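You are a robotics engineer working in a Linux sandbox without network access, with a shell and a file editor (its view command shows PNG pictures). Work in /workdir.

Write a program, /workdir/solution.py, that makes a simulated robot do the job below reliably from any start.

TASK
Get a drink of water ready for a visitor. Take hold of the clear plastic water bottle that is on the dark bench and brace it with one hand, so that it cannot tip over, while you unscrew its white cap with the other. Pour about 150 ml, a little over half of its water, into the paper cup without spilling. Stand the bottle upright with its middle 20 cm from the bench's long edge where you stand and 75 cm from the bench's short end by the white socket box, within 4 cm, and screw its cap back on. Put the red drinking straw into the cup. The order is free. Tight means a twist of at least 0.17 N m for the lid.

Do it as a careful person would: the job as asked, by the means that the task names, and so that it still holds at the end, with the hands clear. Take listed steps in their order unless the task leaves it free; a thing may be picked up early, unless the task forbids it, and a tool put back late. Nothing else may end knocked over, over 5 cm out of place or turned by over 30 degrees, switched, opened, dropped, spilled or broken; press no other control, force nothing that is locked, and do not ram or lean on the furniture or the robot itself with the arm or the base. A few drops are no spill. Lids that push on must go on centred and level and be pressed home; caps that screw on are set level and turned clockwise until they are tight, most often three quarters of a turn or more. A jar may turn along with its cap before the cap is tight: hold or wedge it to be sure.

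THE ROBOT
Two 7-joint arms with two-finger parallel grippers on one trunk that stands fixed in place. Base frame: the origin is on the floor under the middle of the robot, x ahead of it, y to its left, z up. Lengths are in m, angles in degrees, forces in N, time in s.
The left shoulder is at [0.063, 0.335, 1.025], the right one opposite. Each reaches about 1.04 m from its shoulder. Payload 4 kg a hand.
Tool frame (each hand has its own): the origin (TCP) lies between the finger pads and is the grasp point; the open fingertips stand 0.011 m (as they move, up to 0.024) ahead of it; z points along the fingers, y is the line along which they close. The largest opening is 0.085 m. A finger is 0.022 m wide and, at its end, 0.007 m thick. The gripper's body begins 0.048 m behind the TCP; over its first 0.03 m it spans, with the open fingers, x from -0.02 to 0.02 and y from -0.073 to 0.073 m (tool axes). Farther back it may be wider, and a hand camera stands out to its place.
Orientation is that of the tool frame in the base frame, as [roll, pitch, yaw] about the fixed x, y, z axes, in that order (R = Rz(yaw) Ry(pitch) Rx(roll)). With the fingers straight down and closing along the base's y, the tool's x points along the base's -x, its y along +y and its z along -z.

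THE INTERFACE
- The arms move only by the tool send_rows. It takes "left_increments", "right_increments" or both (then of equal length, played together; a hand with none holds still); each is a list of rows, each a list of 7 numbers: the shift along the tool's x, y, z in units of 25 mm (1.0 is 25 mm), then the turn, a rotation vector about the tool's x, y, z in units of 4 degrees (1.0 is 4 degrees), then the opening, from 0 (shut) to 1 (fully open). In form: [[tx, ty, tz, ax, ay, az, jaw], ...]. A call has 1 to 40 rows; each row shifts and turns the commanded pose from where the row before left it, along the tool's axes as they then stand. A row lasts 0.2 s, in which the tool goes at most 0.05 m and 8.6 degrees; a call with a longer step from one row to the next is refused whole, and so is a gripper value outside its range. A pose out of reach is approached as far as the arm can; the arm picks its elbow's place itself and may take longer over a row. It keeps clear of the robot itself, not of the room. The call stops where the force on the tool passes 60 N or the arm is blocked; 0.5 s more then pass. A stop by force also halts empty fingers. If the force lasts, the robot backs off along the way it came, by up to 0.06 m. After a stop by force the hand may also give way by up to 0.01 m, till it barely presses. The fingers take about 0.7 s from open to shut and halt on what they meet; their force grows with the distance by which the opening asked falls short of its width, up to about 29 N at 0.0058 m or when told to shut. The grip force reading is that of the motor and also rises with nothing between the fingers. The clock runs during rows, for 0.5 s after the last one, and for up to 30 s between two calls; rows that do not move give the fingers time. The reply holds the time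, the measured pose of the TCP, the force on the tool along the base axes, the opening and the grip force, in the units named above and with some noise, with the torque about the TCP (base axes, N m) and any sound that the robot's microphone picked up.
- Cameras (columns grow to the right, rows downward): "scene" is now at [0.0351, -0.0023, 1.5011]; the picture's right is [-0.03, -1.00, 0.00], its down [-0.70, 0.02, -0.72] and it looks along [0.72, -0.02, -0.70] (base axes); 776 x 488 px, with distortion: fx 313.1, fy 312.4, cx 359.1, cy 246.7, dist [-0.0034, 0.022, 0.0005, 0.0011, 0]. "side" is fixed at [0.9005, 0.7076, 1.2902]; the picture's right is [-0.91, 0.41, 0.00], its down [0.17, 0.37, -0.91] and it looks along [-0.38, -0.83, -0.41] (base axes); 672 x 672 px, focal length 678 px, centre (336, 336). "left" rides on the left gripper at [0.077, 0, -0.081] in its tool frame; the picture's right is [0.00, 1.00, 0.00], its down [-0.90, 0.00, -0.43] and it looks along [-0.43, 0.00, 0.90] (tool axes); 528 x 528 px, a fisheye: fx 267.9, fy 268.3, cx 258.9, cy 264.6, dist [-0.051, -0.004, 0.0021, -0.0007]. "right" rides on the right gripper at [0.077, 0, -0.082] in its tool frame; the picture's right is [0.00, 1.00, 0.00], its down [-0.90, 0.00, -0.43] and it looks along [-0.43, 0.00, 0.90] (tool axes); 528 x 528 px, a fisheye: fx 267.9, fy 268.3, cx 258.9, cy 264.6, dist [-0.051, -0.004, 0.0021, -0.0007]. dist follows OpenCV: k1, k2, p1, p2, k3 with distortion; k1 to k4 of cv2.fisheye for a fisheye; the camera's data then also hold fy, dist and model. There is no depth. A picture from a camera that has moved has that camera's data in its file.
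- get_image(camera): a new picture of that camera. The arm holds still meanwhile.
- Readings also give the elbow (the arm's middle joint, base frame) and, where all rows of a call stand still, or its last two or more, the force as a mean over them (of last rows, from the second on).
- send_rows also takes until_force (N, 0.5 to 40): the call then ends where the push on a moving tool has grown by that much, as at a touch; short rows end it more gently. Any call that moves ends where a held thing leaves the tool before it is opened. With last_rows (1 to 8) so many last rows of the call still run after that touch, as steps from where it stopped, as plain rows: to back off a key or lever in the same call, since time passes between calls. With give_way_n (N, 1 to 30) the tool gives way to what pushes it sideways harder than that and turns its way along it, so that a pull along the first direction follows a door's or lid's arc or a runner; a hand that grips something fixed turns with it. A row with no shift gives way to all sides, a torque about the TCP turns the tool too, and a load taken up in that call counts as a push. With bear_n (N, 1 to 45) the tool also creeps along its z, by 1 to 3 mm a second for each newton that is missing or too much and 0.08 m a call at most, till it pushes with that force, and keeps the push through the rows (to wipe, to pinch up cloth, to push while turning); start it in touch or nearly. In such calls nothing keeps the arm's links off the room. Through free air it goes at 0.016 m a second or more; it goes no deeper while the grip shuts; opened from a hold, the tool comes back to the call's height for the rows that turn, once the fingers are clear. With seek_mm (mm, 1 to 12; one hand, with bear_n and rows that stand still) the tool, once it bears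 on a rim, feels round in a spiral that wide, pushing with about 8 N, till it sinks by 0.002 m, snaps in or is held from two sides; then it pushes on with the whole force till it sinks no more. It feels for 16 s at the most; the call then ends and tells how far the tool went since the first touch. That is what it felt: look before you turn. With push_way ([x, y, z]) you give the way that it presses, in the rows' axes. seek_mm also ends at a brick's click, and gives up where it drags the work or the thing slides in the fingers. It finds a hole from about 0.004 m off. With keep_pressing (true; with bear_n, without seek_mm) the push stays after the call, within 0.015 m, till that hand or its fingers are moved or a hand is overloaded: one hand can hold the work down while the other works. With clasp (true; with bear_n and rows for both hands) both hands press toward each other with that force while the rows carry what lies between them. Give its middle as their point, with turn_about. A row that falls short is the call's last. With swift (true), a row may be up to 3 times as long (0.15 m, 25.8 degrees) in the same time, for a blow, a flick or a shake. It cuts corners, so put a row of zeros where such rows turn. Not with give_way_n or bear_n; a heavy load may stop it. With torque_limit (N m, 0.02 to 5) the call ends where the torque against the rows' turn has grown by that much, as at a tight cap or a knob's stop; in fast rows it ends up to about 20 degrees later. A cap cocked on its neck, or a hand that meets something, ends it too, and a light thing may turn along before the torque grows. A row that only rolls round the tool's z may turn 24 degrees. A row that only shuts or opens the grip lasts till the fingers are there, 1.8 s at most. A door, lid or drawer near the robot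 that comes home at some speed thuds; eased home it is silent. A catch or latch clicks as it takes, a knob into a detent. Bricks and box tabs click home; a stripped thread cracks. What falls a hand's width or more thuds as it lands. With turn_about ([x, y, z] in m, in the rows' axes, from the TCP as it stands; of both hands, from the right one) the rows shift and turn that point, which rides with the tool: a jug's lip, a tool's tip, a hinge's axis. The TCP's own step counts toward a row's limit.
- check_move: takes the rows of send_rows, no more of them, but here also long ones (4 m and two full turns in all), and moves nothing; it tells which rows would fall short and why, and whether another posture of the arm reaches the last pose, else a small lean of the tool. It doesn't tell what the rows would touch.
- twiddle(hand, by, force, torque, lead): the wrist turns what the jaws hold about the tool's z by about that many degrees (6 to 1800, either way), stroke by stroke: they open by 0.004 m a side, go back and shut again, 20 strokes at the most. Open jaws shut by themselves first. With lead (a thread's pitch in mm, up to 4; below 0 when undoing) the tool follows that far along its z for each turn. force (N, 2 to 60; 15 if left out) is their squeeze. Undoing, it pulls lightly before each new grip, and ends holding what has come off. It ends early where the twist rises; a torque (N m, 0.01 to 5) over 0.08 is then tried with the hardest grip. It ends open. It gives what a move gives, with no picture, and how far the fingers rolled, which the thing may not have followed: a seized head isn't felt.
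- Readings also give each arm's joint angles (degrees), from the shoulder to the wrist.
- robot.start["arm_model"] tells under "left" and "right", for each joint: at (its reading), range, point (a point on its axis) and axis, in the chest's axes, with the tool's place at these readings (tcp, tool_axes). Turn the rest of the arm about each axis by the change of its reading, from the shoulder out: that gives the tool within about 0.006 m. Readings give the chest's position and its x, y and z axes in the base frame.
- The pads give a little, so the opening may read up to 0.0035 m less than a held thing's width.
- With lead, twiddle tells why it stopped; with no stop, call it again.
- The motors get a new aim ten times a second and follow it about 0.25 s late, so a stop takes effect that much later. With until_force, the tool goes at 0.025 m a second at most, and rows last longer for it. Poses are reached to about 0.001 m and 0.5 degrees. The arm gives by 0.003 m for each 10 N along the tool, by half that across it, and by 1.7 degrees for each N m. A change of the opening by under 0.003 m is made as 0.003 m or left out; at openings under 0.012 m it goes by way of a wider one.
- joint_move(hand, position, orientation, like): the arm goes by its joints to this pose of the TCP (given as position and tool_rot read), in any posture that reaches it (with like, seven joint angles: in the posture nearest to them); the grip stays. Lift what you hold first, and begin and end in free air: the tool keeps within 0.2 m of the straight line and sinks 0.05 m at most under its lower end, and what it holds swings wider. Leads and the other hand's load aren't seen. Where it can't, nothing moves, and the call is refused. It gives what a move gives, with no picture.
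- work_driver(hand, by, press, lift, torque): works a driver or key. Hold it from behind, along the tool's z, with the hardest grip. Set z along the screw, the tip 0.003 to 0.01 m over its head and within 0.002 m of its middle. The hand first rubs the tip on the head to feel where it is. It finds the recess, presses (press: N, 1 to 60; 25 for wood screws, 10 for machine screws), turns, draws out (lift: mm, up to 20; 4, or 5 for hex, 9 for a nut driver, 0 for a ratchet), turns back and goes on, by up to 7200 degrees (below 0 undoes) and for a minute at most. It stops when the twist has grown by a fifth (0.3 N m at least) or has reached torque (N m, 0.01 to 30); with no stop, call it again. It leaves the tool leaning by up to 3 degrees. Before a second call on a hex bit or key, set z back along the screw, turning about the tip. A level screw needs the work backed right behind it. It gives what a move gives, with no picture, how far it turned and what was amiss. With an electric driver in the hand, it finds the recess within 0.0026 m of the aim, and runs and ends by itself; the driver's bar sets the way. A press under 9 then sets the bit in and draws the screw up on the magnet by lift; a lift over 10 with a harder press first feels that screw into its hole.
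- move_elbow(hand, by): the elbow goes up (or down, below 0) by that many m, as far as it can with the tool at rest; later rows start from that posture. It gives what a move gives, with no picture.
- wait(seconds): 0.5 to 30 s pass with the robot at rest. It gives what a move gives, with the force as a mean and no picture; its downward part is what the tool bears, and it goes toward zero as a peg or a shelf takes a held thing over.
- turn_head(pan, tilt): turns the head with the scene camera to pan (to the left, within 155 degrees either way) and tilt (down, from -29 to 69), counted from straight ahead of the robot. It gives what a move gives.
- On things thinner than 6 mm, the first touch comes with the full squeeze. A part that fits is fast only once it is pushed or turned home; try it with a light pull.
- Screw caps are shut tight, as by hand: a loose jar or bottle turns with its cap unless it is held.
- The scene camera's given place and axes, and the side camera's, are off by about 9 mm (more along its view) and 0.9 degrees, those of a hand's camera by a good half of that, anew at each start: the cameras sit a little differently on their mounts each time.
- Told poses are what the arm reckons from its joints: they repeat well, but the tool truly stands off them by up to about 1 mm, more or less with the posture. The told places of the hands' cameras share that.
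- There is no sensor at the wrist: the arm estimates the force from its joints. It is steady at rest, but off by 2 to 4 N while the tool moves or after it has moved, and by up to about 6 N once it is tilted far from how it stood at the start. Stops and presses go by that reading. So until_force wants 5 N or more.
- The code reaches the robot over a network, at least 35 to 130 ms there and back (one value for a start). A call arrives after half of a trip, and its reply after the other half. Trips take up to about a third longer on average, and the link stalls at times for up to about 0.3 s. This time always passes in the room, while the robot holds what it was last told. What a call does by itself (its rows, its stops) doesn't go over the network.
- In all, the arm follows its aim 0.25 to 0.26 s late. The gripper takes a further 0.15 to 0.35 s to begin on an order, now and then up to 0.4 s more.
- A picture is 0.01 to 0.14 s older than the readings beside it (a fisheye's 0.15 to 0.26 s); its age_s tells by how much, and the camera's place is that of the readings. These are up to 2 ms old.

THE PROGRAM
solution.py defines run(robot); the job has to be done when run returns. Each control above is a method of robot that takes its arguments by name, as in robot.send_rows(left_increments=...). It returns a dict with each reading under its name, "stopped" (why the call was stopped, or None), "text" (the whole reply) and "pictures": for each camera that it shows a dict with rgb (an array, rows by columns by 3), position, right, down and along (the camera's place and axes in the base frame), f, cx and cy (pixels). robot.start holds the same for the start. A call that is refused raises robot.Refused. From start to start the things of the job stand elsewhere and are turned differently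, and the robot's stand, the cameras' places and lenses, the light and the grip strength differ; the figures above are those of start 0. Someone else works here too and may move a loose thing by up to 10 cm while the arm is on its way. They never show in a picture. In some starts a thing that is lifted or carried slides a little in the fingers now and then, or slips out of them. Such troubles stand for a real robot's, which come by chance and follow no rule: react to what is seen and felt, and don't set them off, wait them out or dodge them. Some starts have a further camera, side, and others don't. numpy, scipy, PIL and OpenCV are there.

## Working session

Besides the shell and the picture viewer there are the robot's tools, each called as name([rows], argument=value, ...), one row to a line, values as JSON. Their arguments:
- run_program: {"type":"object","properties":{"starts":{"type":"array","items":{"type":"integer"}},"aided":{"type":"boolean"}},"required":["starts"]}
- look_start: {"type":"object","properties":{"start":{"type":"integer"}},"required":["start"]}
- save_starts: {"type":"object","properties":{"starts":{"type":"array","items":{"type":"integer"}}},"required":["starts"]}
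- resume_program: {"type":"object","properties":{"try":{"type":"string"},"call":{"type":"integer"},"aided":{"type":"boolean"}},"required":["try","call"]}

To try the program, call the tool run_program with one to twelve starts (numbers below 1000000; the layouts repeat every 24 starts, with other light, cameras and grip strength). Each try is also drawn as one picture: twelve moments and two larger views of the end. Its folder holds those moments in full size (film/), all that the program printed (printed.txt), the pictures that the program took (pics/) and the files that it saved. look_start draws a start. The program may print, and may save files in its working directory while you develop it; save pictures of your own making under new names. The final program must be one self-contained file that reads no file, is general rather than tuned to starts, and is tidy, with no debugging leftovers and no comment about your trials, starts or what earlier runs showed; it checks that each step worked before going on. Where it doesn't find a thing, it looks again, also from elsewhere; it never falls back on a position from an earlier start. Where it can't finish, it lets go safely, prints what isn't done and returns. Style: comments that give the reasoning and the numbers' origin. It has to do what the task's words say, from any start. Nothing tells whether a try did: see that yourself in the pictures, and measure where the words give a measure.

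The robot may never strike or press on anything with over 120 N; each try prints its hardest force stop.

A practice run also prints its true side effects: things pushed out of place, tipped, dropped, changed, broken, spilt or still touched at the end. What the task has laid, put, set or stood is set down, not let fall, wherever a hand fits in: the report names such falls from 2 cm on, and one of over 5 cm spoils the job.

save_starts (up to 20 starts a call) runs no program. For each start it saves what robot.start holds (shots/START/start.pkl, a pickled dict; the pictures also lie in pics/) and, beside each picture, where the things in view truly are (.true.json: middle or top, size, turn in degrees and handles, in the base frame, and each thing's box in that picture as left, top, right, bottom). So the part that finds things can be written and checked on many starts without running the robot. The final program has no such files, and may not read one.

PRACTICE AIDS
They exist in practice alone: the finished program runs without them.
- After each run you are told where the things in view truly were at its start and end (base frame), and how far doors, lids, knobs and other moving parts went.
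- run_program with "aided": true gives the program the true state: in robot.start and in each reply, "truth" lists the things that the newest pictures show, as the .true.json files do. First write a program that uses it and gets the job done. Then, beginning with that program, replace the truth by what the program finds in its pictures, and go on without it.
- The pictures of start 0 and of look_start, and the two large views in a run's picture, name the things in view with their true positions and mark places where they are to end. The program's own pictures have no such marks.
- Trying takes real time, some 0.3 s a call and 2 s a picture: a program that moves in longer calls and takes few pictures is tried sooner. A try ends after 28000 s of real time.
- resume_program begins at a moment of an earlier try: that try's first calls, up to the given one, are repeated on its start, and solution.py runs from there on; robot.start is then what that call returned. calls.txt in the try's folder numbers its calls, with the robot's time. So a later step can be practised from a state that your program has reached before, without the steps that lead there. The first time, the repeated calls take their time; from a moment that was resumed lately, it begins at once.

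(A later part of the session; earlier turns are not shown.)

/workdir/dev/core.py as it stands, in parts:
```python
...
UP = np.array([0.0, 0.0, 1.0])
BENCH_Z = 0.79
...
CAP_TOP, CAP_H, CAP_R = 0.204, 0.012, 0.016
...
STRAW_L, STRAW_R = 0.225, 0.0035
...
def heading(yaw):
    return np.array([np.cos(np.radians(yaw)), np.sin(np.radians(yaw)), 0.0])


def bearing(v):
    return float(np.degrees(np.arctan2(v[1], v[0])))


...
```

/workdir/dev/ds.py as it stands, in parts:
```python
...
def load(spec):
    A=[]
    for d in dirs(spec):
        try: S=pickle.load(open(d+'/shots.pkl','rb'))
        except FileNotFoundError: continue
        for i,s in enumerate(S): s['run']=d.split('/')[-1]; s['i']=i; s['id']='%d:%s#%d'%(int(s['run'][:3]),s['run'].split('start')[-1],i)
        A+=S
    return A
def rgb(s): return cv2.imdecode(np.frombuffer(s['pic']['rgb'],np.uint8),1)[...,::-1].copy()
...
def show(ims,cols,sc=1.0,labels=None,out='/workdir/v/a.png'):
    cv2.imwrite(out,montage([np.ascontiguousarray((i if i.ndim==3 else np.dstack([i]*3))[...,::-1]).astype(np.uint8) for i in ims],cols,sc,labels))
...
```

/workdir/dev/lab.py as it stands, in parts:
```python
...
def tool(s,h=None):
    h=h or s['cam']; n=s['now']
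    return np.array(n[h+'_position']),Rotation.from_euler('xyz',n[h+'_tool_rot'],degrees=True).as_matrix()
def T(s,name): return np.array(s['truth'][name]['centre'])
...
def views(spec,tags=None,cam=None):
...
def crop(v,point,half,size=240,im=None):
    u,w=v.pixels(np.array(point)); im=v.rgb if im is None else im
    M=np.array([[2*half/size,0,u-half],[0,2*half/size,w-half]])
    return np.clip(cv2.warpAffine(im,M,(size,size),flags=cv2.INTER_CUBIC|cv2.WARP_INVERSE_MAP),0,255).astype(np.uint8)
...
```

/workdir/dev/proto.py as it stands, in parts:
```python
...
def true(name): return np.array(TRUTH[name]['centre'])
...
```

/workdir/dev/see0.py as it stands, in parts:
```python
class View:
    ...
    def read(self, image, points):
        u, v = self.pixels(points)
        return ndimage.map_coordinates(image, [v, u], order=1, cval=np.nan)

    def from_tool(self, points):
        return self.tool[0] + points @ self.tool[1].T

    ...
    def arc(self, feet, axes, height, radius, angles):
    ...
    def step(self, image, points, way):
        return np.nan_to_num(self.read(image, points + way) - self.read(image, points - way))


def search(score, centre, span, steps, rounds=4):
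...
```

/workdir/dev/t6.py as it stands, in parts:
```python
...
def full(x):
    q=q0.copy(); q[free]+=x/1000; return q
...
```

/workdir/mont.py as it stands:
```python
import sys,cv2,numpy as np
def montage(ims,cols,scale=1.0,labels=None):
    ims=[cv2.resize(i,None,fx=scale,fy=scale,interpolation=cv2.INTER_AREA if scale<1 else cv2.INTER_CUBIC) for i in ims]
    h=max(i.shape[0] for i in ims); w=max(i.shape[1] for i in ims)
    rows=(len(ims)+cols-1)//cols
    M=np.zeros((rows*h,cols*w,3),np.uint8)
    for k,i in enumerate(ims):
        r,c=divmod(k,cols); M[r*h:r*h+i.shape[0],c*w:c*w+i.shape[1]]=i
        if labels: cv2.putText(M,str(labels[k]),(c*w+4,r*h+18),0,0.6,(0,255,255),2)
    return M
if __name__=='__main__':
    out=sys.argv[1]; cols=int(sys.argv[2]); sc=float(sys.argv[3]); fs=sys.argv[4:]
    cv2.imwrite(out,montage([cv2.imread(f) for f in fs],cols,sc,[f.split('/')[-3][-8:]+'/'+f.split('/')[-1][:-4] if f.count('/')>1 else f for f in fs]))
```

View /workdir/v/a.png

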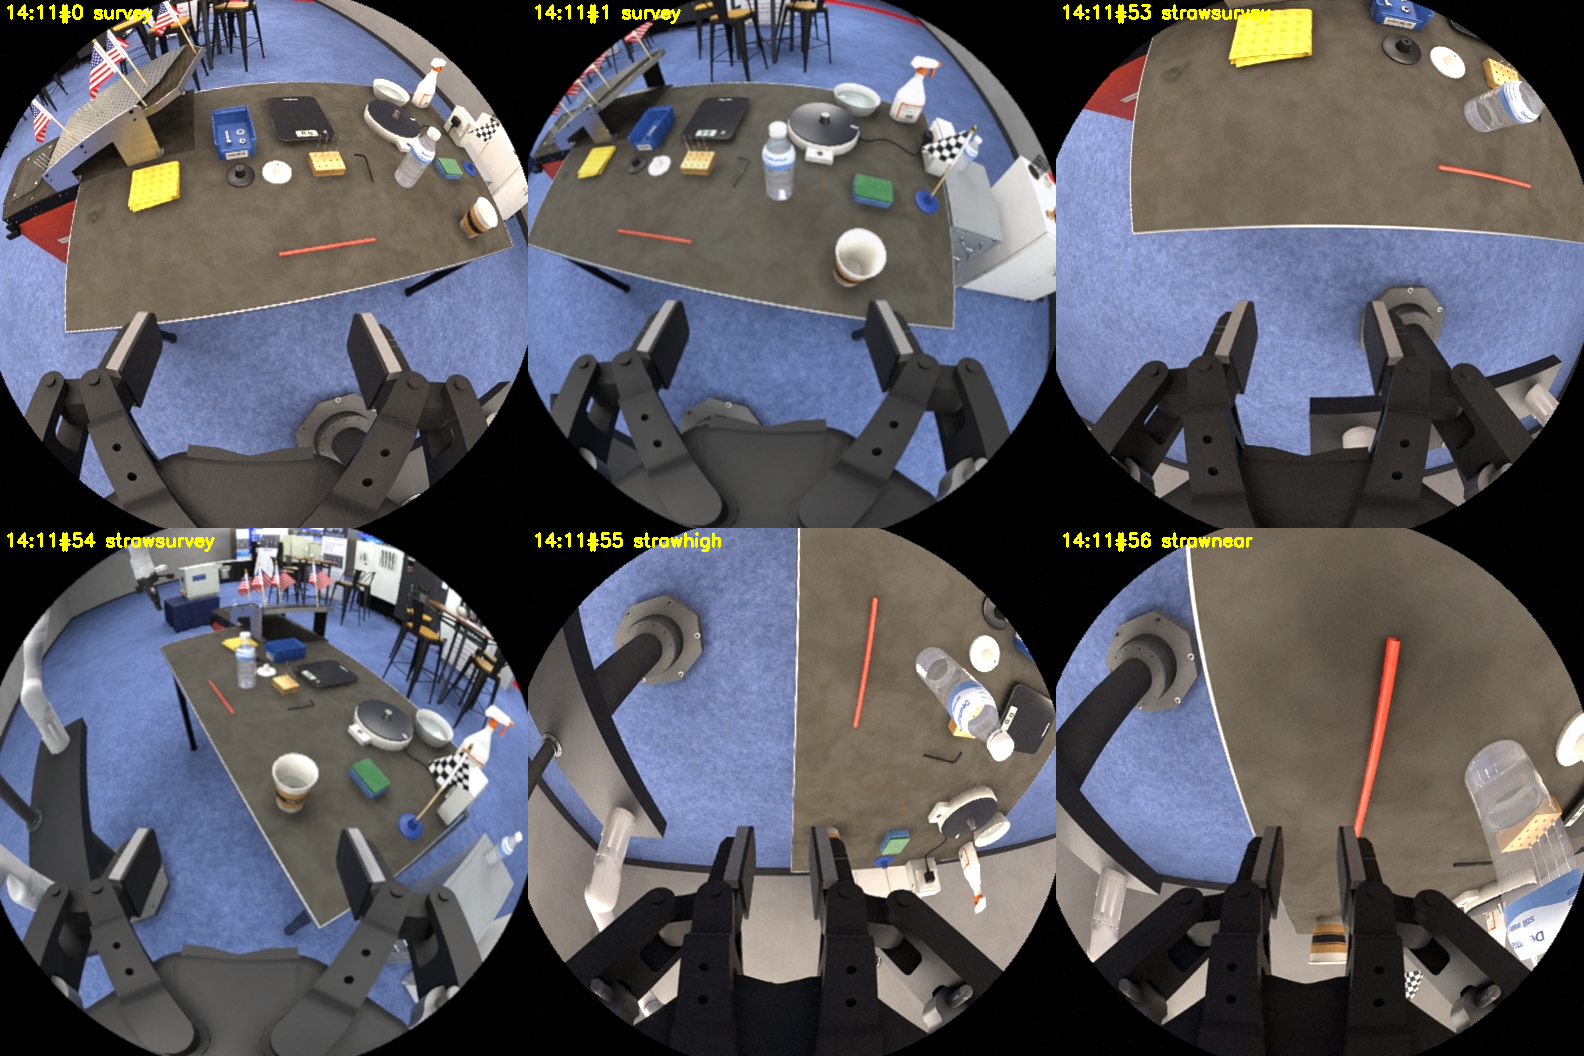

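```bash
cd /workdir && cat >> dev/see0.py <<'EOF'


def border_score(view, starts, ends, inward):
    points = starts[:, None] + np.linspace(0, 1, 40)[:, None] * (ends - starts)[:, None]
    line = view.read(view.light, points)
    inside, outside = (view.read(view.light, points + s * 0.007 * inward) for s in (1, -1))
    carpet = view.step(view.blue, points, -0.012 * inward)
    return (np.tanh(np.nan_to_num(line - np.maximum(inside, outside - 0.4)) / 0.4) + np.tanh(np.maximum(carpet, 0) / 0.3)).mean(axis=1) / 2


def find_near_edge(view, y):
    def score(x):
        starts, ends = (np.c_[x[:, 0] + s * x[:, 1], np.full(len(x), y + s * 0.25), np.full(len(x), BENCH_Z)] for s in (-1, 1))
        return border_score(view, starts, ends, heading(0))
    (x, lean), quality = search(score, [0.67, 0], [0.15, 0.02], (101, 9), 3)
    return x, lean, quality


def find_right_end(view, edge):
    def score(y):
        starts, ends = (np.c_[np.full(len(y), edge + x), y[:, 0] + s * y[:, 1], np.full(len(y), BENCH_Z)] for x, s in ((0.02, -1), (0.3, 1)))
        return border_score(view, starts, ends, heading(90))
    (y, lean), quality = search(score, [-0.6, 0], [0.2, 0.008], (135, 5), 3)
    return y, lean, quality


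def find_straw(view, centre, span):
    cell = 0.002
    x, y = (np.arange(c - s, c + s, cell) for c, s in zip(centre, span))
    grid = np.stack(np.broadcast_arrays(x[:, None], y[None], BENCH_Z + STRAW_R), -1)
    red = np.nan_to_num(view.read(view.red, grid))
    labels, count = ndimage.label(red > 0.3, np.ones((3, 3)))
    found = []
    for k, box in enumerate(ndimage.find_objects(labels), 1):
        inside = labels[box] == k
        points, weights = grid[box][inside], red[box][inside]
        strong = weights > 0.55 * np.percentile(weights, 90)
        points, weights = points[strong], weights[strong]
        if len(points) < 30:
            continue
        middle = np.average(points, axis=0, weights=weights)
        axes = np.linalg.svd(points - middle, full_matrices=False)[2]
        along, across = axes[:2] @ (points - middle).T
        if across.std() < 0.005 and np.ptp(along) > 0.08:
            found.append((np.ptp(along), middle + along.min() * axes[0], middle + along.max() * axes[0], across.std(), np.percentile(weights, 90)))
    return max(found, key=lambda f: f[0], default=None)
EOF
cat > dev/t15.py <<'EOF'
exec(open('/workdir/dev/lab.py').read())
for s,v in views('8,9,14','survey'):
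    top=s['truth']['demo bench']['top']; edge,end=top[0]-0.37,top[1]-0.68
    t=time.time()
    x,l,q=find_near_edge(v,0.3 if s['cam']=='left' else -0.15)
    out='%s %s edge %.1f lean %.1f q %.2f'%(s['id'],s['cam'][0],1000*(x-edge),1000*l,q)
    if s['cam']=='right':
        y,l,q=find_right_end(v,x); out+=' end %.1f lean %.1f q %.2f'%(1000*(y-end),1000*l,q)
    f=find_straw(v,(0.8,0.1),(0.25,0.55))
    if f: out+=' | straw L %.3f err %s yaw %.1f sd %.4f red %.2f'%(f[0],np.round(1000*((f[1]+f[2])/2-T(s,'drinking straw'))[:2],1),bearing(f[2]-f[1])%180-90,f[3],f[4])
    print(out,'%.1fs'%(time.time()-t))
EOF
python3 dev/t15.py
```

```text
8:1#0 l edge -9.3 lean -2.2 q 0.84 | straw L 0.224 err [2.9 5. ] yaw 0.4 sd 0.0035 red 0.50 0.0s
8:1#1 r edge -12.7 lean 0.6 q 0.88 end -5.8 lean -0.4 q 0.61 | straw L 0.224 err [-1.1  3. ] yaw -0.1 sd 0.0034 red 0.51 0.0s
9:2#0 l edge -6.7 lean 2.8 q 0.81 | straw L 0.226 err [3.3 2. ] yaw -0.7 sd 0.0038 red 0.66 0.0s
9:2#1 r edge -9.0 lean -0.0 q 0.84 end -8.0 lean 0.0 q 0.62 | straw L 0.230 err [2.9 4. ] yaw 0.0 sd 0.0038 red 0.64 0.0s
9:3#0 l edge -6.3 lean -1.7 q 0.88 | straw L 0.226 err [ 6.1 -2. ] yaw 0.5 sd 0.0037 red 0.61 0.0s
9:3#1 r edge -4.0 lean 2.8 q 0.90 end -11.6 lean -1.3 q 0.69 | straw L 0.232 err [12.8  7. ] yaw -0.8 sd 0.0037 red 0.57 0.0s
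9:4#0 l edge -10.0 lean -1.7 q 0.82 | straw L 0.230 err [1.9 4. ] yaw 0.5 sd 0.0037 red 0.63 0.0s
9:4#1 r edge -9.7 lean -0.0 q 0.88 end -11.9 lean 0.4 q 0.69 | straw L 0.228 err [1.2 1. ] yaw -0.0 sd 0.0036 red 0.62 0.0s
9:5#0 l edge -8.7 lean 3.3 q 0.76 | straw L 0.228 err [ 1.1 -3. ] yaw -0.6 sd 0.0039 red 0.65 0.0s
9:5#1 r edge -9.0 lean -2.8 q 0.90 end -6.3 lean 1.8 q 0.71 | straw L 0.230 err [-1.9  6. ] yaw 0.7 sd 0.0035 red 0.65 0.0s
9:6#0 l edge -7.7 lean -0.0 q 0.86 | straw L 0.228 err [ 4. -1.] yaw 0.1 sd 0.0040 red 0.57 0.0s
9:6#1 r edge -6.0 lean 0.6 q 0.87 end -11.7 lean -0.4 q 0.62 | straw L 0.230 err [6.1 4. ] yaw -0.1 sd 0.0039 red 0.59 0.0s
9:7#0 l edge -4.7 lean -3.3 q 0.85 | straw L 0.236 err [11.7 -7. ] yaw 1.1 sd 0.0041 red 0.55 0.0s
9:7#1 r edge -12.7 lean -2.2 q 0.87 end -6.4 lean 0.9 q 0.62 | straw L 0.226 err [-3.9  4. ] yaw 0.5 sd 0.0037 red 0.58 0.0s
9:8#0 l edge -10.0 lean 0.6 q 0.82 | straw L 0.230 err [ 1.8 -2. ] yaw 0.2 sd 0.0038 red 0.58 0.0s
9:8#1 r edge -7.0 lean 0.6 q 0.82 end -8.3 lean -0.4 q 0.59 0.0s
9:9#0 l edge -5.0 lean -0.0 q 0.89 | straw L 0.228 err [ 7.6 -1. ] yaw 0.1 sd 0.0038 red 0.65 0.0s
9:9#1 r edge -9.0 lean -0.0 q 0.82 end -13.6 lean 0.4 q 0.61 | straw L 0.104 err [ 2.6 63. ] yaw -0.8 sd 0.0044 red 0.59 0.0s
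14:7#0 l edge -4.0 lean -2.8 q 0.85 | straw L 0.232 err [11.9 -7. ] yaw 1.2 sd 0.0040 red 0.57 0.0s
14:7#1 r edge -12.7 lean -2.2 q 0.88 end -6.1 lean 1.3 q 0.61 | straw L 0.228 err [-3.8  3. ] yaw 0.4 sd 0.0037 red 0.58 0.0s
14:10#0 l edge -9.0 lean 1.1 q 0.89 | straw L 0.230 err [ 2.7 -4. ] yaw 0.0 sd 0.0036 red 0.60 0.0s
14:10#1 r edge -6.0 lean 1.1 q 0.90 end -8.3 lean -0.9 q 0.65 | straw L 0.230 err [8. 8.] yaw -0.3 sd 0.0038 red 0.59 0.0s
14:11#0 l edge -10.0 lean -0.0 q 0.83 | straw L 0.228 err [ 1.6 -1. ] yaw 0.1 sd 0.0038 red 0.53 0.0s
14:11#1 r edge -9.3 lean -1.1 q 0.83 end -7.7 lean 0.9 q 0.62 | straw L 0.230 err [0.6 4. ] yaw 0.3 sd 0.0037 red 0.58 0.0s
14:12#0 l edge -8.3 lean -1.7 q 0.91 | straw L 0.228 err [ 5.1 -1. ] yaw 0.4 sd 0.0036 red 0.63 0.0s
14:12#1 r edge -8.0 lean 2.8 q 0.87 end -8.7 lean -1.3 q 0.58 | straw L 0.232 err [7.1 5. ] yaw -0.8 sd 0.0040 red 0.59 0.0s
14:13#0 l edge -8.7 lean 0.6 q 0.90 | straw L 0.226 err [2.6 4. ] yaw -0.2 sd 0.0037 red 0.62 0.0s
14:13#1 r edge -7.7 lean 1.1 q 0.86 end -11.7 lean 0.0 q 0.56 | straw L 0.230 err [4.7 2. ] yaw -0.3 sd 0.0043 red 0.60 0.0s
14:14#0 l edge -8.3 lean 3.3 q 0.89 | straw L 0.230 err [  1.3 -10. ] yaw -0.6 sd 0.0038 red 0.61 0.0s
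14:14#1 r edge -11.3 lean 1.1 q 0.88 end -19.4 lean -0.9 q 0.58 | straw L 0.212 err [0.4 1. ] yaw 0.1 sd 0.0038 red 0.64 0.0s
14:15#0 l edge -11.0 lean 0.6 q 0.82 | straw L 0.228 err [ 0.8 -1. ] yaw 0.0 sd 0.0034 red 0.65 0.0s
14:15#1 r edge -12.3 lean 2.8 q 0.90 end -10.3 lean -0.4 q 0.63 | straw L 0.230 err [1.9 2. ] yaw -0.7 sd 0.0036 red 0.63 0.0s
14:16#0 l edge -8.0 lean -0.0 q 0.88 | straw L 0.228 err [ 3.3 -3. ] yaw 0.2 sd 0.0036 red 0.53 0.0s
14:16#1 r edge -8.3 lean -0.0 q 0.81 end -5.3 lean 0.9 q 0.59 | straw L 0.230 err [1.9 6. ] yaw -0.0 sd 0.0040 red 0.51 0.0s
```

```bash
cd /workdir && cat > dev/t16.py <<'EOF'
exec(open('/workdir/dev/lab.py').read())
for s,v in views('14','strawhigh strawnear strawat strawsurvey','left'):
    top=s['truth']['demo bench']['top']; edge,end=top[0]-0.37,top[1]-0.68
    xs=edge+np.arange(-0.04,0.03,0.0005)
    P=np.stack(np.broadcast_arrays(xs[:,None],(v.origin[1]+np.linspace(-0.1,0.1,20))[None],BENCH_Z),-1)
    prof=np.nanmean(v.read(v.grey,P),axis=1); k=np.nanargmax(prof)
    half=xs[prof>(prof[k]+prof[-1])/2]
    out='%s %-11s cam dx %.3f z %.3f line %.1f [%.1f %.1f]'%(s['id'],s['tag'],v.origin[0]-edge,v.origin[2]-BENCH_Z,1000*(xs[k]-edge),1000*(half[0]-edge),1000*(half[-1]-edge))
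    f=find_straw(v,T(s,'drinking straw')[:2],(0.2,0.2))
    if f:
        a,b=sorted(f[1:3],key=lambda p:-p[1]); m=T(s,'drinking straw')
        out+=' | L %.3f top end err %s other %s sd %.4f red %.2f'%(f[0],np.round(1000*(a-m-[0,0.1125,0])[:2],1),np.round(1000*(b-m+[0,0.1125,0])[:2],1),f[3],f[4])
    print(out)
EOF
python3 dev/t16.py 2>&1 | grep -v Warn; python3 -c "
import json;print([t for t in json.load(open('/workdir/shots/0/pics/000_scene.true.json'))][:1])" 2>/dev/null | cut -c1-600
```

```text
14:7#53 strawsurvey cam dx -0.010 z 0.405 line -6.0 [-8.0 -3.5] | L 0.236 top end err [10.8  1.6] other [15.4 -9.6] sd 0.0037 red 0.56
14:7#55 strawhigh   cam dx -0.028 z 0.369 line -14.5 [-16.5 -12.5] | L 0.224 top end err [-2.7  7.5] other [0.4 8.5] sd 0.0031 red 0.62
14:7#56 strawnear   cam dx 0.051 z 0.140 line -12.5 [-14.5 -11.5] | L 0.182 top end err [-1.6  3.5] other [ 1.4 46.5] sd 0.0024 red 0.88
14:7#57 strawat     cam dx 0.093 z 0.082 line -13.0 [-14.5 -11.5] | L 0.218 top end err [-1.3  3.5] other [ 4.2 10.5] sd 0.0018 red 1.06
14:10#53 strawsurvey cam dx -0.011 z 0.397 line -9.0 [-11.0 -8.0] | L 0.230 top end err [ 2.4 -0.5] other [ 3.3 -5.5] sd 0.0033 red 0.56
14:10#55 strawhigh   cam dx -0.033 z 0.362 line -12.0 [-13.5 -11.0] | L 0.226 top end err [-0.9  3.5] other [0.2 2.5] sd 0.0030 red 0.66
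14:10#56 strawnear   cam dx 0.048 z 0.132 line -11.0 [-12.0 -10.5] | L 0.168 top end err [-1.3  3.5] other [ 0.4 60.5] sd 0.0025 red 0.88
14:10#57 strawat     cam dx 0.086 z 0.074 line -10.0 [-11.0 -8.5] | L 0.218 top end err [-1.6  3.5] other [ 0.3 10.5] sd 0.0020 red 1.09
14:11#53 strawsurvey cam dx 0.041 z 0.398 line -10.0 [-12.0 -8.0] | L 0.230 top end err [2.1 3.5] other [ 2.5 -1.5] sd 0.0030 red 0.52
14:11#55 strawhigh   cam dx -0.027 z 0.363 line -12.0 [-13.0 -10.5] | L 0.226 top end err [-1.1  3.5] other [-0.6  2.5] sd 0.0034 red 0.57
14:11#56 strawnear   cam dx 0.052 z 0.134 line -10.5 [-11.5 -9.5] | L 0.186 top end err [0.7 3.5] other [ 1.3 42.5] sd 0.0023 red 0.85
14:11#57 strawat     cam dx 0.093 z 0.076 line -10.0 [-11.0 -8.5] | L 0.222 top end err [0.9 5.5] other [2.1 8.5] sd 0.0020 red 1.11
14:12#53 strawsurvey cam dx -0.003 z 0.405 line -8.0 [-10.0 -6.5] | L 0.230 top end err [4.4 3.5] other [ 7.5 -1.5] sd 0.0033 red 0.61
14:12#55 strawhigh   cam dx -0.031 z 0.366 line -13.5 [-14.5 -12.5] | L 0.222 top end err [-2.1  5.5] other [-2.   8.5] sd 0.0028 red 0.72
14:12#56 strawnear   cam dx 0.050 z 0.135 line -10.5 [-11.5 -10.0] | L 0.174 top end err [-1.1  5.5] other [-0.7 56.5] sd 0.0022 red 0.98
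14:12#57 strawat     cam dx 0.089 z 0.078 line -10.5 [-11.5 -9.5] | L 0.216 top end err [-0.3  5.5] other [ 2.7 14.5] sd 0.0017 red 1.16
14:13#53 strawsurvey cam dx -0.008 z 0.402 line -9.5 [-11.0 -8.0] | L 0.226 top end err [1.4 5.5] other [-0.9  4.5] sd 0.0034 red 0.60
14:13#55 strawhigh   cam dx -0.028 z 0.365 line -14.0 [-15.5 -13.0] | L 0.226 top end err [-3.5  3.5] other [-6.1  2.5] sd 0.0030 red 0.66
14:13#56 strawnear   cam dx 0.051 z 0.134 line -12.0 [-13.0 -11.0] | L 0.188 top end err [-1.   1.5] other [-0.7 38.5] sd 0.0022 red 0.86
14:13#57 strawat     cam dx 0.092 z 0.076 line -10.5 [-11.5 -9.0] | L 0.216 top end err [0.3 3.5] other [-0.5 12.5] sd 0.0016 red 1.15
14:14#53 strawsurvey cam dx -0.003 z 0.413 line -8.0 [-10.5 -7.0] | L 0.236 top end err [ 1.9 -6.5] other [  1.  -17.5] sd 0.0033 red 0.63
14:14#55 strawhigh   cam dx -0.028 z 0.371 line -7.0 [-8.5 -6.0] | L 0.228 top end err [4.2 5.5] other [4.2 2.5] sd 0.0028 red 0.70
14:14#56 strawnear   cam dx 0.051 z 0.142 line -9.5 [-10.5 -9.0] | L 0.190 top end err [2.7 3.5] other [ 3.1 38.5] sd 0.0023 red 0.97
14:14#57 strawat     cam dx 0.092 z 0.082 line -8.0 [-9.5 -7.5] | L 0.220 top end err [-0.   3.5] other [1.2 8.5] sd 0.0015 red 1.16
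14:16#53 strawsurvey cam dx -0.004 z 0.400 line -8.0 [-10.0 -7.0] | L 0.228 top end err [3.9 1.5] other [ 4.  -1.5] sd 0.0028 red 0.47
14:16#55 strawhigh   cam dx -0.031 z 0.362 line -10.0 [-11.0 -9.0] | L 0.226 top end err [0.7 5.5] other [1.3 4.5] sd 0.0033 red 0.58
14:16#56 strawnear   cam dx 0.049 z 0.131 line -9.5 [-10.5 -8.5] | L 0.180 top end err [0.9 3.5] other [ 1.1 48.5] sd 0.0023 red 0.84
14:16#57 strawat     cam dx 0.089 z 0.072 line -7.5 [-8.5 -6.5] | L 0.174 top end err [0.5 5.5] other [ 2.4 56.5] sd 0.0021 red 1.09
['time_s']
```

View /workdir/start0/pics/000_scene.png

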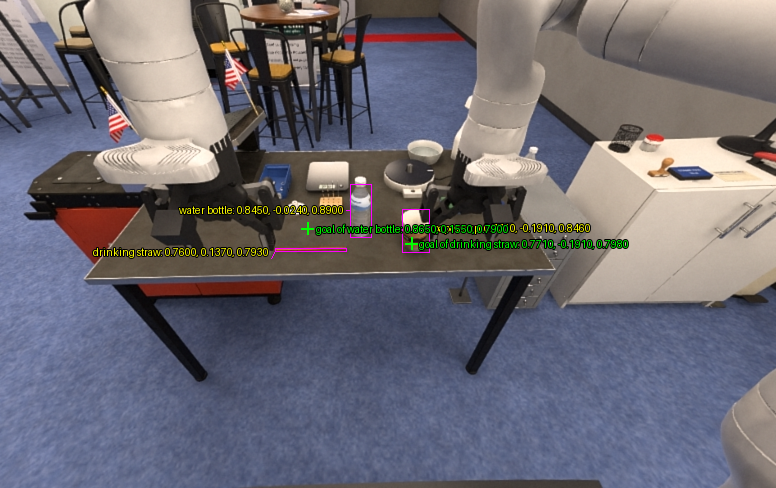

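```bash
cd /workdir && ls start0 start0/pics shots/0 shots/0/pics && python3 -c "
import json
d=json.load(open('/workdir/shots/0/pics/000_scene.true.json'))
print(d.keys())
for k,v in d.items():
    if isinstance(v,list):
        for t in v:
            if any(w in str(t) for w in ('bench','socket','mark','place')): print(t)
    else: print(k,v)
" | cut -c1-400; python3 dev/ds.py 14:11 3 1.0 capfar cap oncap neck overneck 
```

```text
shots/0:
pics
start.pkl

shots/0/pics:
000_left.json
000_left.png
000_left.true.json
000_right.json
000_right.png
000_right.true.json
000_scene.json
000_scene.png
000_scene.true.json
000_side.json
000_side.png
000_side.true.json

start0:
pics

start0/pics:
000_left.json
000_left.png
000_right.json
000_right.png
000_scene.json
000_scene.png
000_side.json
000_side.png
dict_keys(['time_s', 'things'])
time_s 0.0
{'name': 'demo bench', 'top': [1.04, 0.09, 0.79], 'size': [1.36, 0.74], 'yaw': -90.0}
```

View /workdir/v/a.png

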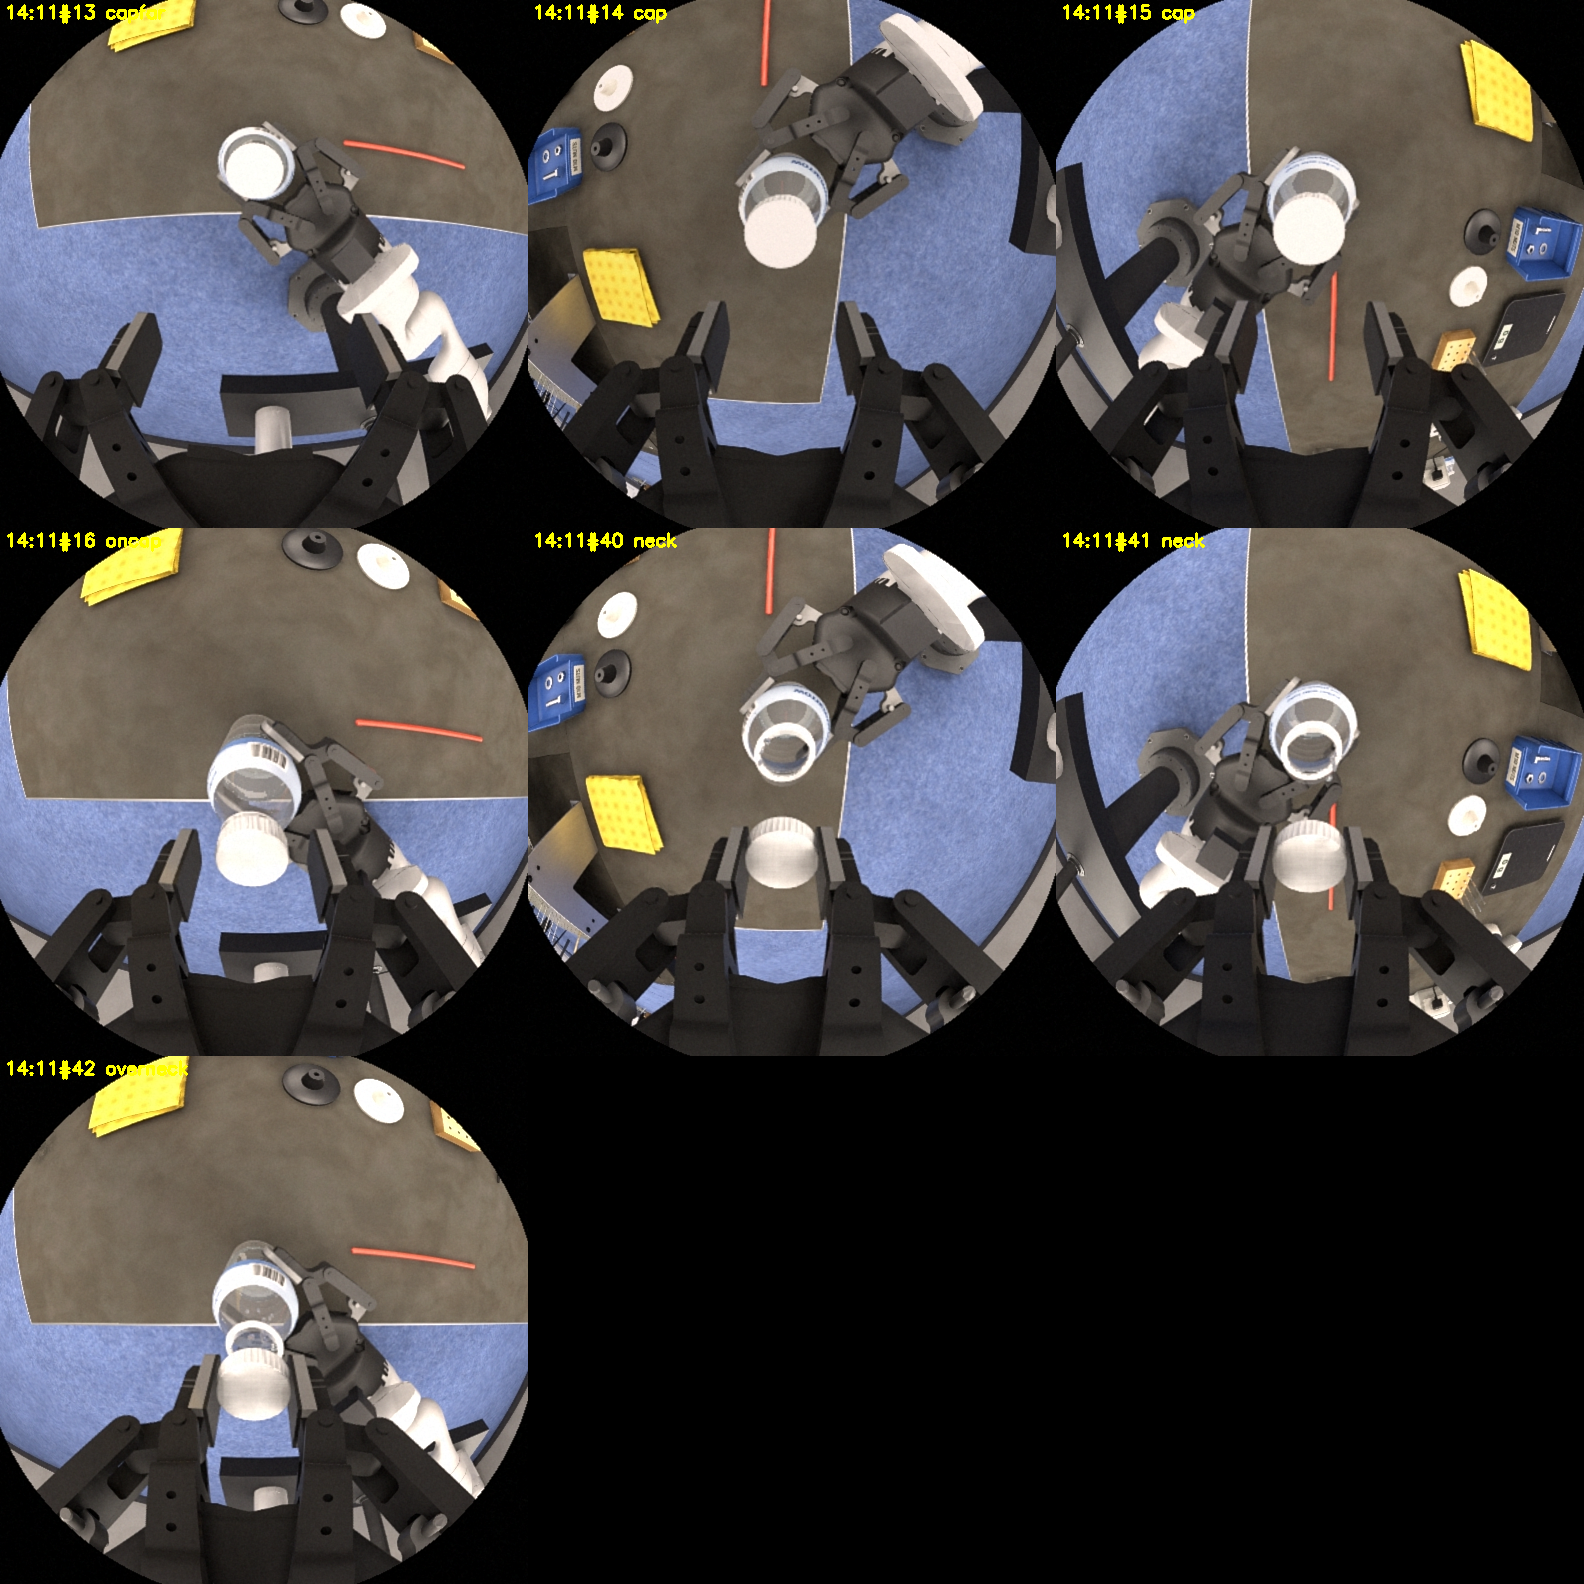

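```bash
cd /workdir && cat > dev/t17.py <<'EOF'
exec(open('/workdir/dev/lab.py').read())
ims=[];labs=[]
for s,v in views('9:2,9:5,14:10,14:13,14:16','neck','left'):
    b=T(s,'water bottle')
    g=np.linspace(-0.04,0.04,240)
    P=np.stack(np.broadcast_arrays(b[0]-g[:,None],b[1]-g[None],BENCH_Z+0.189),-1)
    ims.append(np.nan_to_num(np.stack([v.read(v.rgb[...,c],P) for c in range(3)],-1)).clip(0,255)); labs.append(s['id'])
for s,v in views('9:2,9:5,14:10,14:13,14:16','cap','left'):
    b=T(s,'water bottle')
    P=np.stack(np.broadcast_arrays(b[0]-g[:,None],b[1]-g[None],BENCH_Z+0.204),-1)
    ims.append(np.nan_to_num(np.stack([v.read(v.rgb[...,c],P) for c in range(3)],-1)).clip(0,255)); labs.append(s['id'])
for s,v in views('9:2,9:5,14:10,14:13,14:16','parked','left'):
    ims.append(crop(v,v.from_tool(np.array([0,0,0.012])),60)); labs.append(s['id'])
show(ims,5,1.0,labs)
EOF
python3 dev/t17.py
```

```text
(no output)
```

View /workdir/v/a.png

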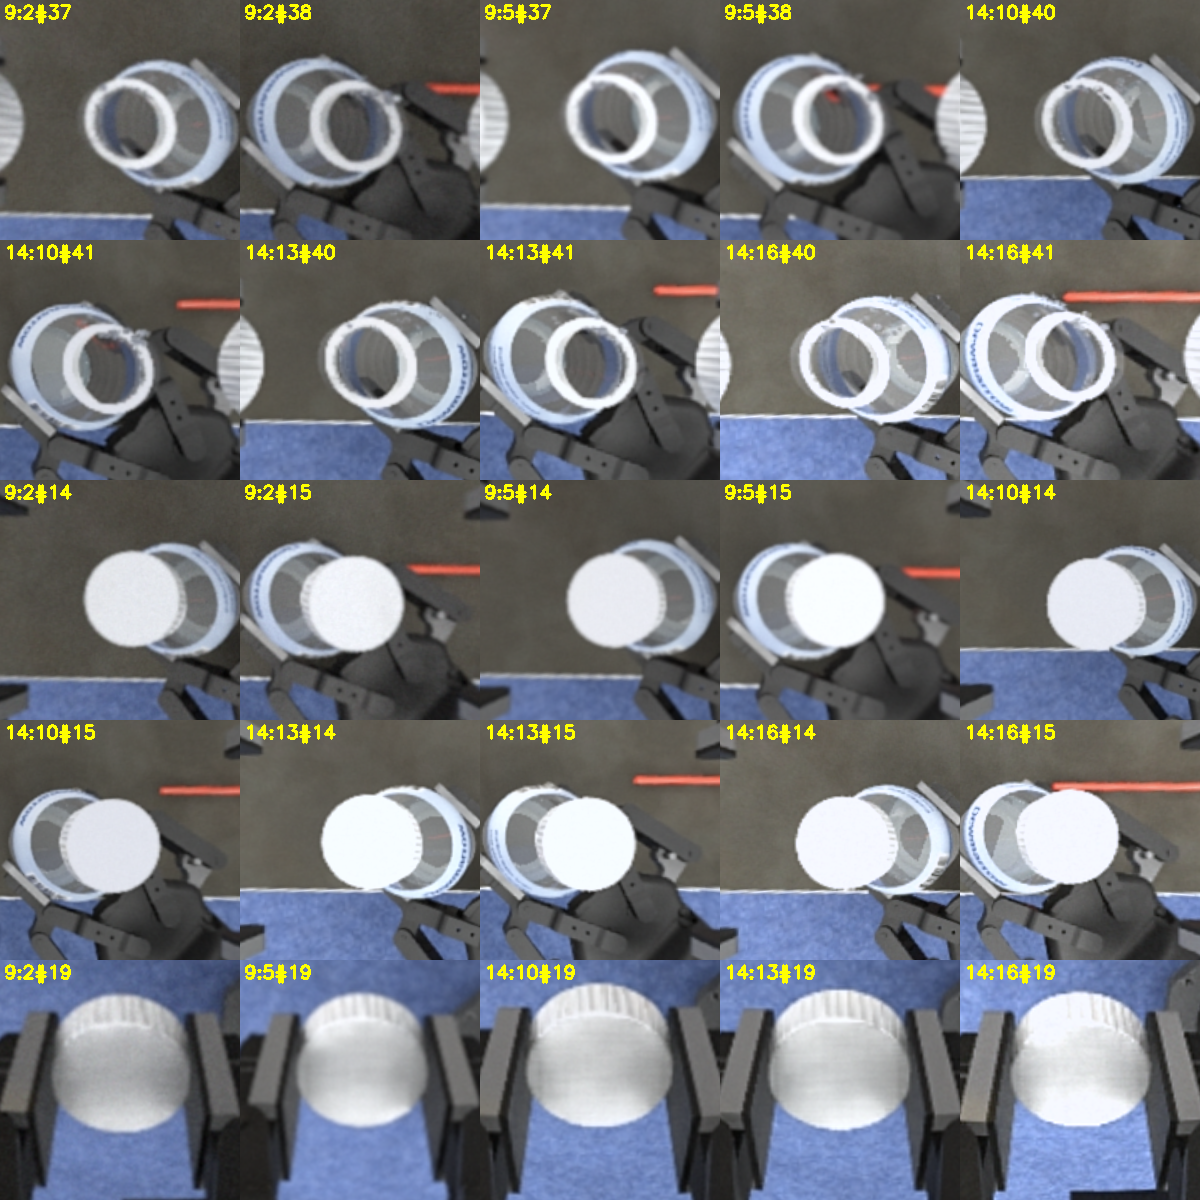

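```bash
cd /workdir && cat >> dev/see0.py <<'EOF'


def cap_score(view, tops, axis, reach):
    far, _, inward = view.arc(tops, axis, 0, CAP_R, np.arange(90, 271, 10))
    near, _, up = view.arc(tops, axis, -CAP_H, CAP_R, np.arange(-60, 61, 15))
    far = np.tanh(view.step(view.light - view.blue, far, -reach * inward) / 0.6).mean(axis=1)
    near = np.tanh(view.step(view.light - view.blue, near, reach * up) / 0.6).mean(axis=1)
    return (2 * far + near) / 3


def ring_score(view, tops, axis, reach):
    points, outward, _ = view.arc(tops, axis, 0, 0.0138, np.arange(0, 360, 10))
    ring = view.read(view.light, points)
    return np.mean([np.tanh((ring - view.read(view.light, points + s * (0.0016 + reach) * outward)) / 0.5) for s in (-1, 1)], axis=(0, 2))


def find_top(view, score, height, xy):
    for span, reach in ((0.03, 0.002), (0.003, 0.0008)):
        xy, quality = search(lambda xy: score(view, np.c_[xy, np.full(len(xy), BENCH_Z + height)], UP, reach), xy, [span, span], 31, 2)
    return xy, quality


def held_cap(view):
    return search(lambda xz: cap_score(view, view.from_tool(np.c_[xz[:, 0], np.zeros(len(xz)), xz[:, 1]]), -view.tool[1][:, 2], 0.0008), [0, 0.008], [0.014, 0.012], 29, 3)
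EOF
cat > dev/t18.py <<'EOF'
exec(open('/workdir/dev/lab.py').read())
res={}
for s,v in views('8,9,14','cap neck parked overneck oncap tight capoff','left'):
    if s['run']=='009_start7': continue
    b=T(s,'water bottle'); l=T(s,'lid'); p,R=tool(s)
    d=res.setdefault(s['run'],{})
    if s['tag']=='cap':
        xy,q=find_top(v,cap_score,CAP_TOP,b[:2]+[0.007,-0.005]); xy2,q2=find_top(v,ring_score,0.189,b[:2]); d.setdefault('cap',[]).append(np.r_[1000*(xy-l[:2]),q,q2])
    if s['tag']=='neck':
        xy,q=find_top(v,ring_score,0.189,b[:2]+[0.007,-0.005]); xy2,q2=find_top(v,cap_score,CAP_TOP,b[:2]); d.setdefault('neck',[]).append(np.r_[1000*(xy-b[:2]),q,q2])
    if s['tag'] in ('parked','neck'):
        xz,q=held_cap(v); tr=R.T@(l+0.006*UP-p)
        d.setdefault('held',[]).append(np.r_[1000*xz,q,1000*tr[[0,2]]])
np.set_printoptions(precision=1)
for k,d in res.items():
    c,n,h=np.array(d['cap']),np.array(d['neck']),np.array(d['held'])
    print(k[1:],'cap',c[:,:2].mean(0),'d',c[0,:2]-c[1,:2],'q %.2f/%.2f'%(c[:,2].min(),c[:,3].max()),'| neck',n[:,:2].mean(0),'d',n[0,:2]-n[1,:2],'q %.2f/%.2f'%(n[:,2].min(),n[:,3].max()),'| held x',h[:,0],'z',h[:,1],'q %.2f'%h[:,2].min(),'true',h[:,3:].mean(0))
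EOF
python3 dev/t18.py
```

```text
08_start1 cap [-13.2  -6.5] d [-23.1 -54.7] q 0.19/0.17 | neck [-1.5 -0.3] d [ 1.7 -6.7] q 0.54/0.26 | held x [ 6.   7.2 -4.6] z [-0.8  0.2 20.3] q 0.12 true [0.  6.3]
09_start2 cap [-0.2 -0.9] d [ -1.4 -42.3] q 0.15/0.19 | neck [-1.6 -1. ] d [ 0.8 -4.9] q 0.61/0.23 | held x [7.  5.9 8.9] z [-1.4  4.3 -4.9] q 0.10 true [0.3 8.5]
09_start3 cap [  2.2 -15.5] d [ -5.9 -12.1] q 0.15/0.18 | neck [-0.1 -0.4] d [ 0.8 -5.4] q 0.53/0.21 | held x [7.1 6.4 5.6] z [1.8 3.1 5.8] q 0.20 true [ 0.2 10.4]
09_start4 cap [-0.3 -0.1] d [ -0.5 -41.3] q 0.16/0.18 | neck [-0.9 -0.8] d [ 3.3 -4.7] q 0.62/0.21 | held x [6.2 6.2 9.1] z [ 1.2  4.1 -5.1] q 0.12 true [-0.2  8.7]
09_start5 cap [ -2.1 -17.4] d [ 5.1 -6.3] q 0.14/0.18 | neck [ 0.3 -1.7] d [ 0.5 -4.5] q 0.59/0.26 | held x [5.4 6.8 5.6] z [2.8 2.8 1. ] q 0.15 true [-0.   8.9]
09_start6 cap [-6.  -4.2] d [ -9.1 -60.4] q 0.13/0.17 | neck [-1.1 -0.2] d [-0.1 -6.5] q 0.49/0.24 | held x [ 5.1 11.6  9. ] z [ 3.7 -4.5 -0.3] q 0.14 true [0.  9.6]
09_start8 cap [-0.4  0.9] d [ -1.8 -49.4] q 0.19/0.18 | neck [-1.1 -0.1] d [-0.5 -6.4] q 0.59/0.24 | held x [8.2 8.1 6.4] z [-1.  -0.1  3.1] q 0.13 true [-0.4  8.7]
09_start9 cap [-13.2 -20.2] d [-22.5 -32.6] q 0.16/0.21 | neck [-0.9  0.2] d [ 2.2 -6.6] q 0.58/0.38 | held x [ 4.6  5.8 10.3] z [6.7 6.6 8.1] q 0.07 true [-0.2 10.5]
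14_start7 cap [1.3 1.4] d [ -0.8 -37.1] q 0.20/0.17 | neck [0.3 0.2] d [ 2.9 -4.5] q 0.56/0.27 | held x [5.9 9.1 3.2] z [ 3.  -3.6  5. ] q 0.18 true [-0.   9.9]
14_start10 cap [-1.4 -1.5] d [  0.3 -40.6] q 0.18/0.20 | neck [-2.   0.8] d [ 1.9 -6.5] q 0.59/0.26 | held x [ 5.4  7.1 14.7] z [ 3.9  3.8 -5. ] q 0.10 true [ 0.5 10. ]
14_start11 cap [-0.1  0.9] d [ -4.3 -40.1] q 0.17/0.18 | neck [-0.2  0.8] d [-1.6 -4.9] q 0.58/0.26 | held x [ 4.2  4.2 -5. ] z [ 3.7  3.4 19.9] q 0.15 true [0.9 7.3]
14_start12 cap [-8.3 -5.5] d [  2.6 -48.9] q 0.15/0.19 | neck [-0.5  0.4] d [-0.4 -5.5] q 0.61/0.25 | held x [4.6 8.4 5.6] z [ 5.8 -1.5  5.9] q 0.16 true [0.3 9.7]
14_start13 cap [0.1 0.7] d [ -0.8 -41.6] q 0.15/0.18 | neck [-1.  -0.4] d [ 0.1 -6.6] q 0.63/0.24 | held x [4.9 6.6 6.3] z [3.7 1.9 2.5] q 0.15 true [0.7 8.8]
14_start14 cap [-0.4  1.8] d [ -4.9 -42.5] q 0.17/0.22 | neck [-0.4  0.3] d [-3.4 -4.4] q 0.63/0.27 | held x [4.1 9.8 6. ] z [ 5.2 -3.3  4.4] q 0.14 true [-0.7 11.1]
14_start15 cap [-13.5  -7.7] d [-22.5 -51.7] q 0.17/0.21 | neck [-1.  -0.4] d [ 2.1 -4.2] q 0.62/0.32 | held x [5.2 6.4 8.6] z [ 2.5  3.1 -3. ] q 0.12 true [-0.1 10.2]
14_start16 cap [-4.2 -3.1] d [ 10.2 -42.3] q 0.19/0.22 | neck [0.2 0.9] d [-1.8 -5.2] q 0.47/0.30 | held x [ 4.6  3.3 11. ] z [ 4.6  4.4 -4.1] q 0.15 true [-0.9 10.1]
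```

```bash
cd /workdir && sed -i 's/far, -reach \* inward) \/ 0.6)/far, reach * inward) \/ 0.6)/' dev/see0.py && python3 dev/t18.py
```

```text
08_start1 cap [-1.5  0.2] d [ 1.5 -8.1] q 0.65/0.17 | neck [-1.5 -0.3] d [ 1.7 -6.7] q 0.54/0.40 | held x [-0.1  2.2  1.6] z [10.2  9.3  9.5] q 0.43 true [0.  6.3]
09_start2 cap [-0.6 -1.4] d [ 1.4 -5.5] q 0.70/0.19 | neck [-1.6 -1. ] d [ 0.8 -4.9] q 0.61/0.39 | held x [0.4 1.9 0.9] z [10.8 11.3  7.7] q 0.33 true [0.3 8.5]
09_start3 cap [0.2 0.7] d [ 0.1 -7.5] q 0.69/0.18 | neck [-0.1 -0.4] d [ 0.8 -5.4] q 0.53/0.43 | held x [1.  0.6 1.2] z [13.4 13.9 13.5] q 0.62 true [ 0.2 10.4]
09_start4 cap [-0.4 -0.4] d [ 2.9 -3.9] q 0.70/0.18 | neck [-0.9 -0.8] d [ 3.3 -4.7] q 0.62/0.41 | held x [0.6 1.8 1.6] z [11.6 12.1  7.6] q 0.40 true [-0.2  8.7]
09_start5 cap [-0.2 -2. ] d [-0.1 -5.5] q 0.67/0.18 | neck [ 0.3 -1.7] d [ 0.5 -4.5] q 0.59/0.44 | held x [ 0.8  1.4 -0.4] z [12.6 13.3 12.7] q 0.51 true [-0.   8.9]
09_start6 cap [-1.4  0. ] d [-0.1 -6.4] q 0.67/0.17 | neck [-1.1 -0.2] d [-0.1 -6.5] q 0.49/0.43 | held x [-0.3  1.6  2.3] z [13.6 13.  11.7] q 0.47 true [0.  9.6]
09_start8 cap [-1.3  1.2] d [-0.9 -7. ] q 0.71/0.18 | neck [-1.1 -0.1] d [-0.5 -6.4] q 0.59/0.39 | held x [0.1 0.4 1.3] z [12.2 11.8 11.1] q 0.51 true [-0.4  8.7]
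09_start9 cap [-1.2 -0.8] d [ 2.7 -7.1] q 0.71/0.21 | neck [-0.9  0.2] d [ 2.2 -6.6] q 0.58/0.45 | held x [-0.2  1.4 -0.9] z [15.1 14.3 15. ] q 0.35 true [-0.2 10.5]
14_start7 cap [0.3 0.4] d [ 2.5 -4.3] q 0.70/0.17 | neck [0.3 0.2] d [ 2.9 -4.5] q 0.56/0.42 | held x [ 1.   1.6 -0.6] z [12.5 10.8 12.4] q 0.46 true [-0.   9.9]
14_start10 cap [-1.8 -1.1] d [ 0.2 -6.9] q 0.67/0.20 | neck [-2.   0.8] d [ 1.9 -6.5] q 0.59/0.42 | held x [0.4 1.8 0.6] z [13.1 13.6 13.7] q 0.39 true [ 0.5 10. ]
14_start11 cap [-0.7  1.4] d [-0.3 -4.1] q 0.73/0.18 | neck [-0.2  0.8] d [-1.6 -4.9] q 0.58/0.41 | held x [ 0.2 -0.1  1.2] z [11.2 11.1  9.1] q 0.53 true [0.9 7.3]
14_start12 cap [ 0.1 -0.1] d [-1.2 -5.6] q 0.69/0.19 | neck [-0.5  0.4] d [-0.4 -5.5] q 0.61/0.43 | held x [0.4 0.3 1.7] z [13.1 12.6 12.6] q 0.54 true [0.3 9.7]
14_start13 cap [-1.   0.4] d [ 0.7 -6.9] q 0.70/0.18 | neck [-1.  -0.4] d [ 0.1 -6.6] q 0.63/0.44 | held x [0.8 0.9 1.9] z [11.5 11.9 10.7] q 0.51 true [0.7 8.8]
14_start14 cap [-0.3  0. ] d [-2.1 -5.3] q 0.74/0.22 | neck [-0.4  0.3] d [-3.4 -4.4] q 0.63/0.42 | held x [-0.8  0.4  0.8] z [13.8 12.2 13.4] q 0.44 true [-0.7 11.1]
14_start15 cap [-1.2 -1. ] d [ 2.9 -4.5] q 0.75/0.21 | neck [-1.  -0.4] d [ 2.1 -4.2] q 0.62/0.41 | held x [-0.6  0.9  1.8] z [13.6 13.5  9.8] q 0.37 true [-0.1 10.2]
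14_start16 cap [-0.2  0.9] d [-2.3 -4. ] q 0.56/0.22 | neck [0.2 0.9] d [-1.8 -5.2] q 0.47/0.34 | held x [-0.3 -1.2  2.3] z [12.7 12.1 11. ] q 0.49 true [-0.9 10.1]
```

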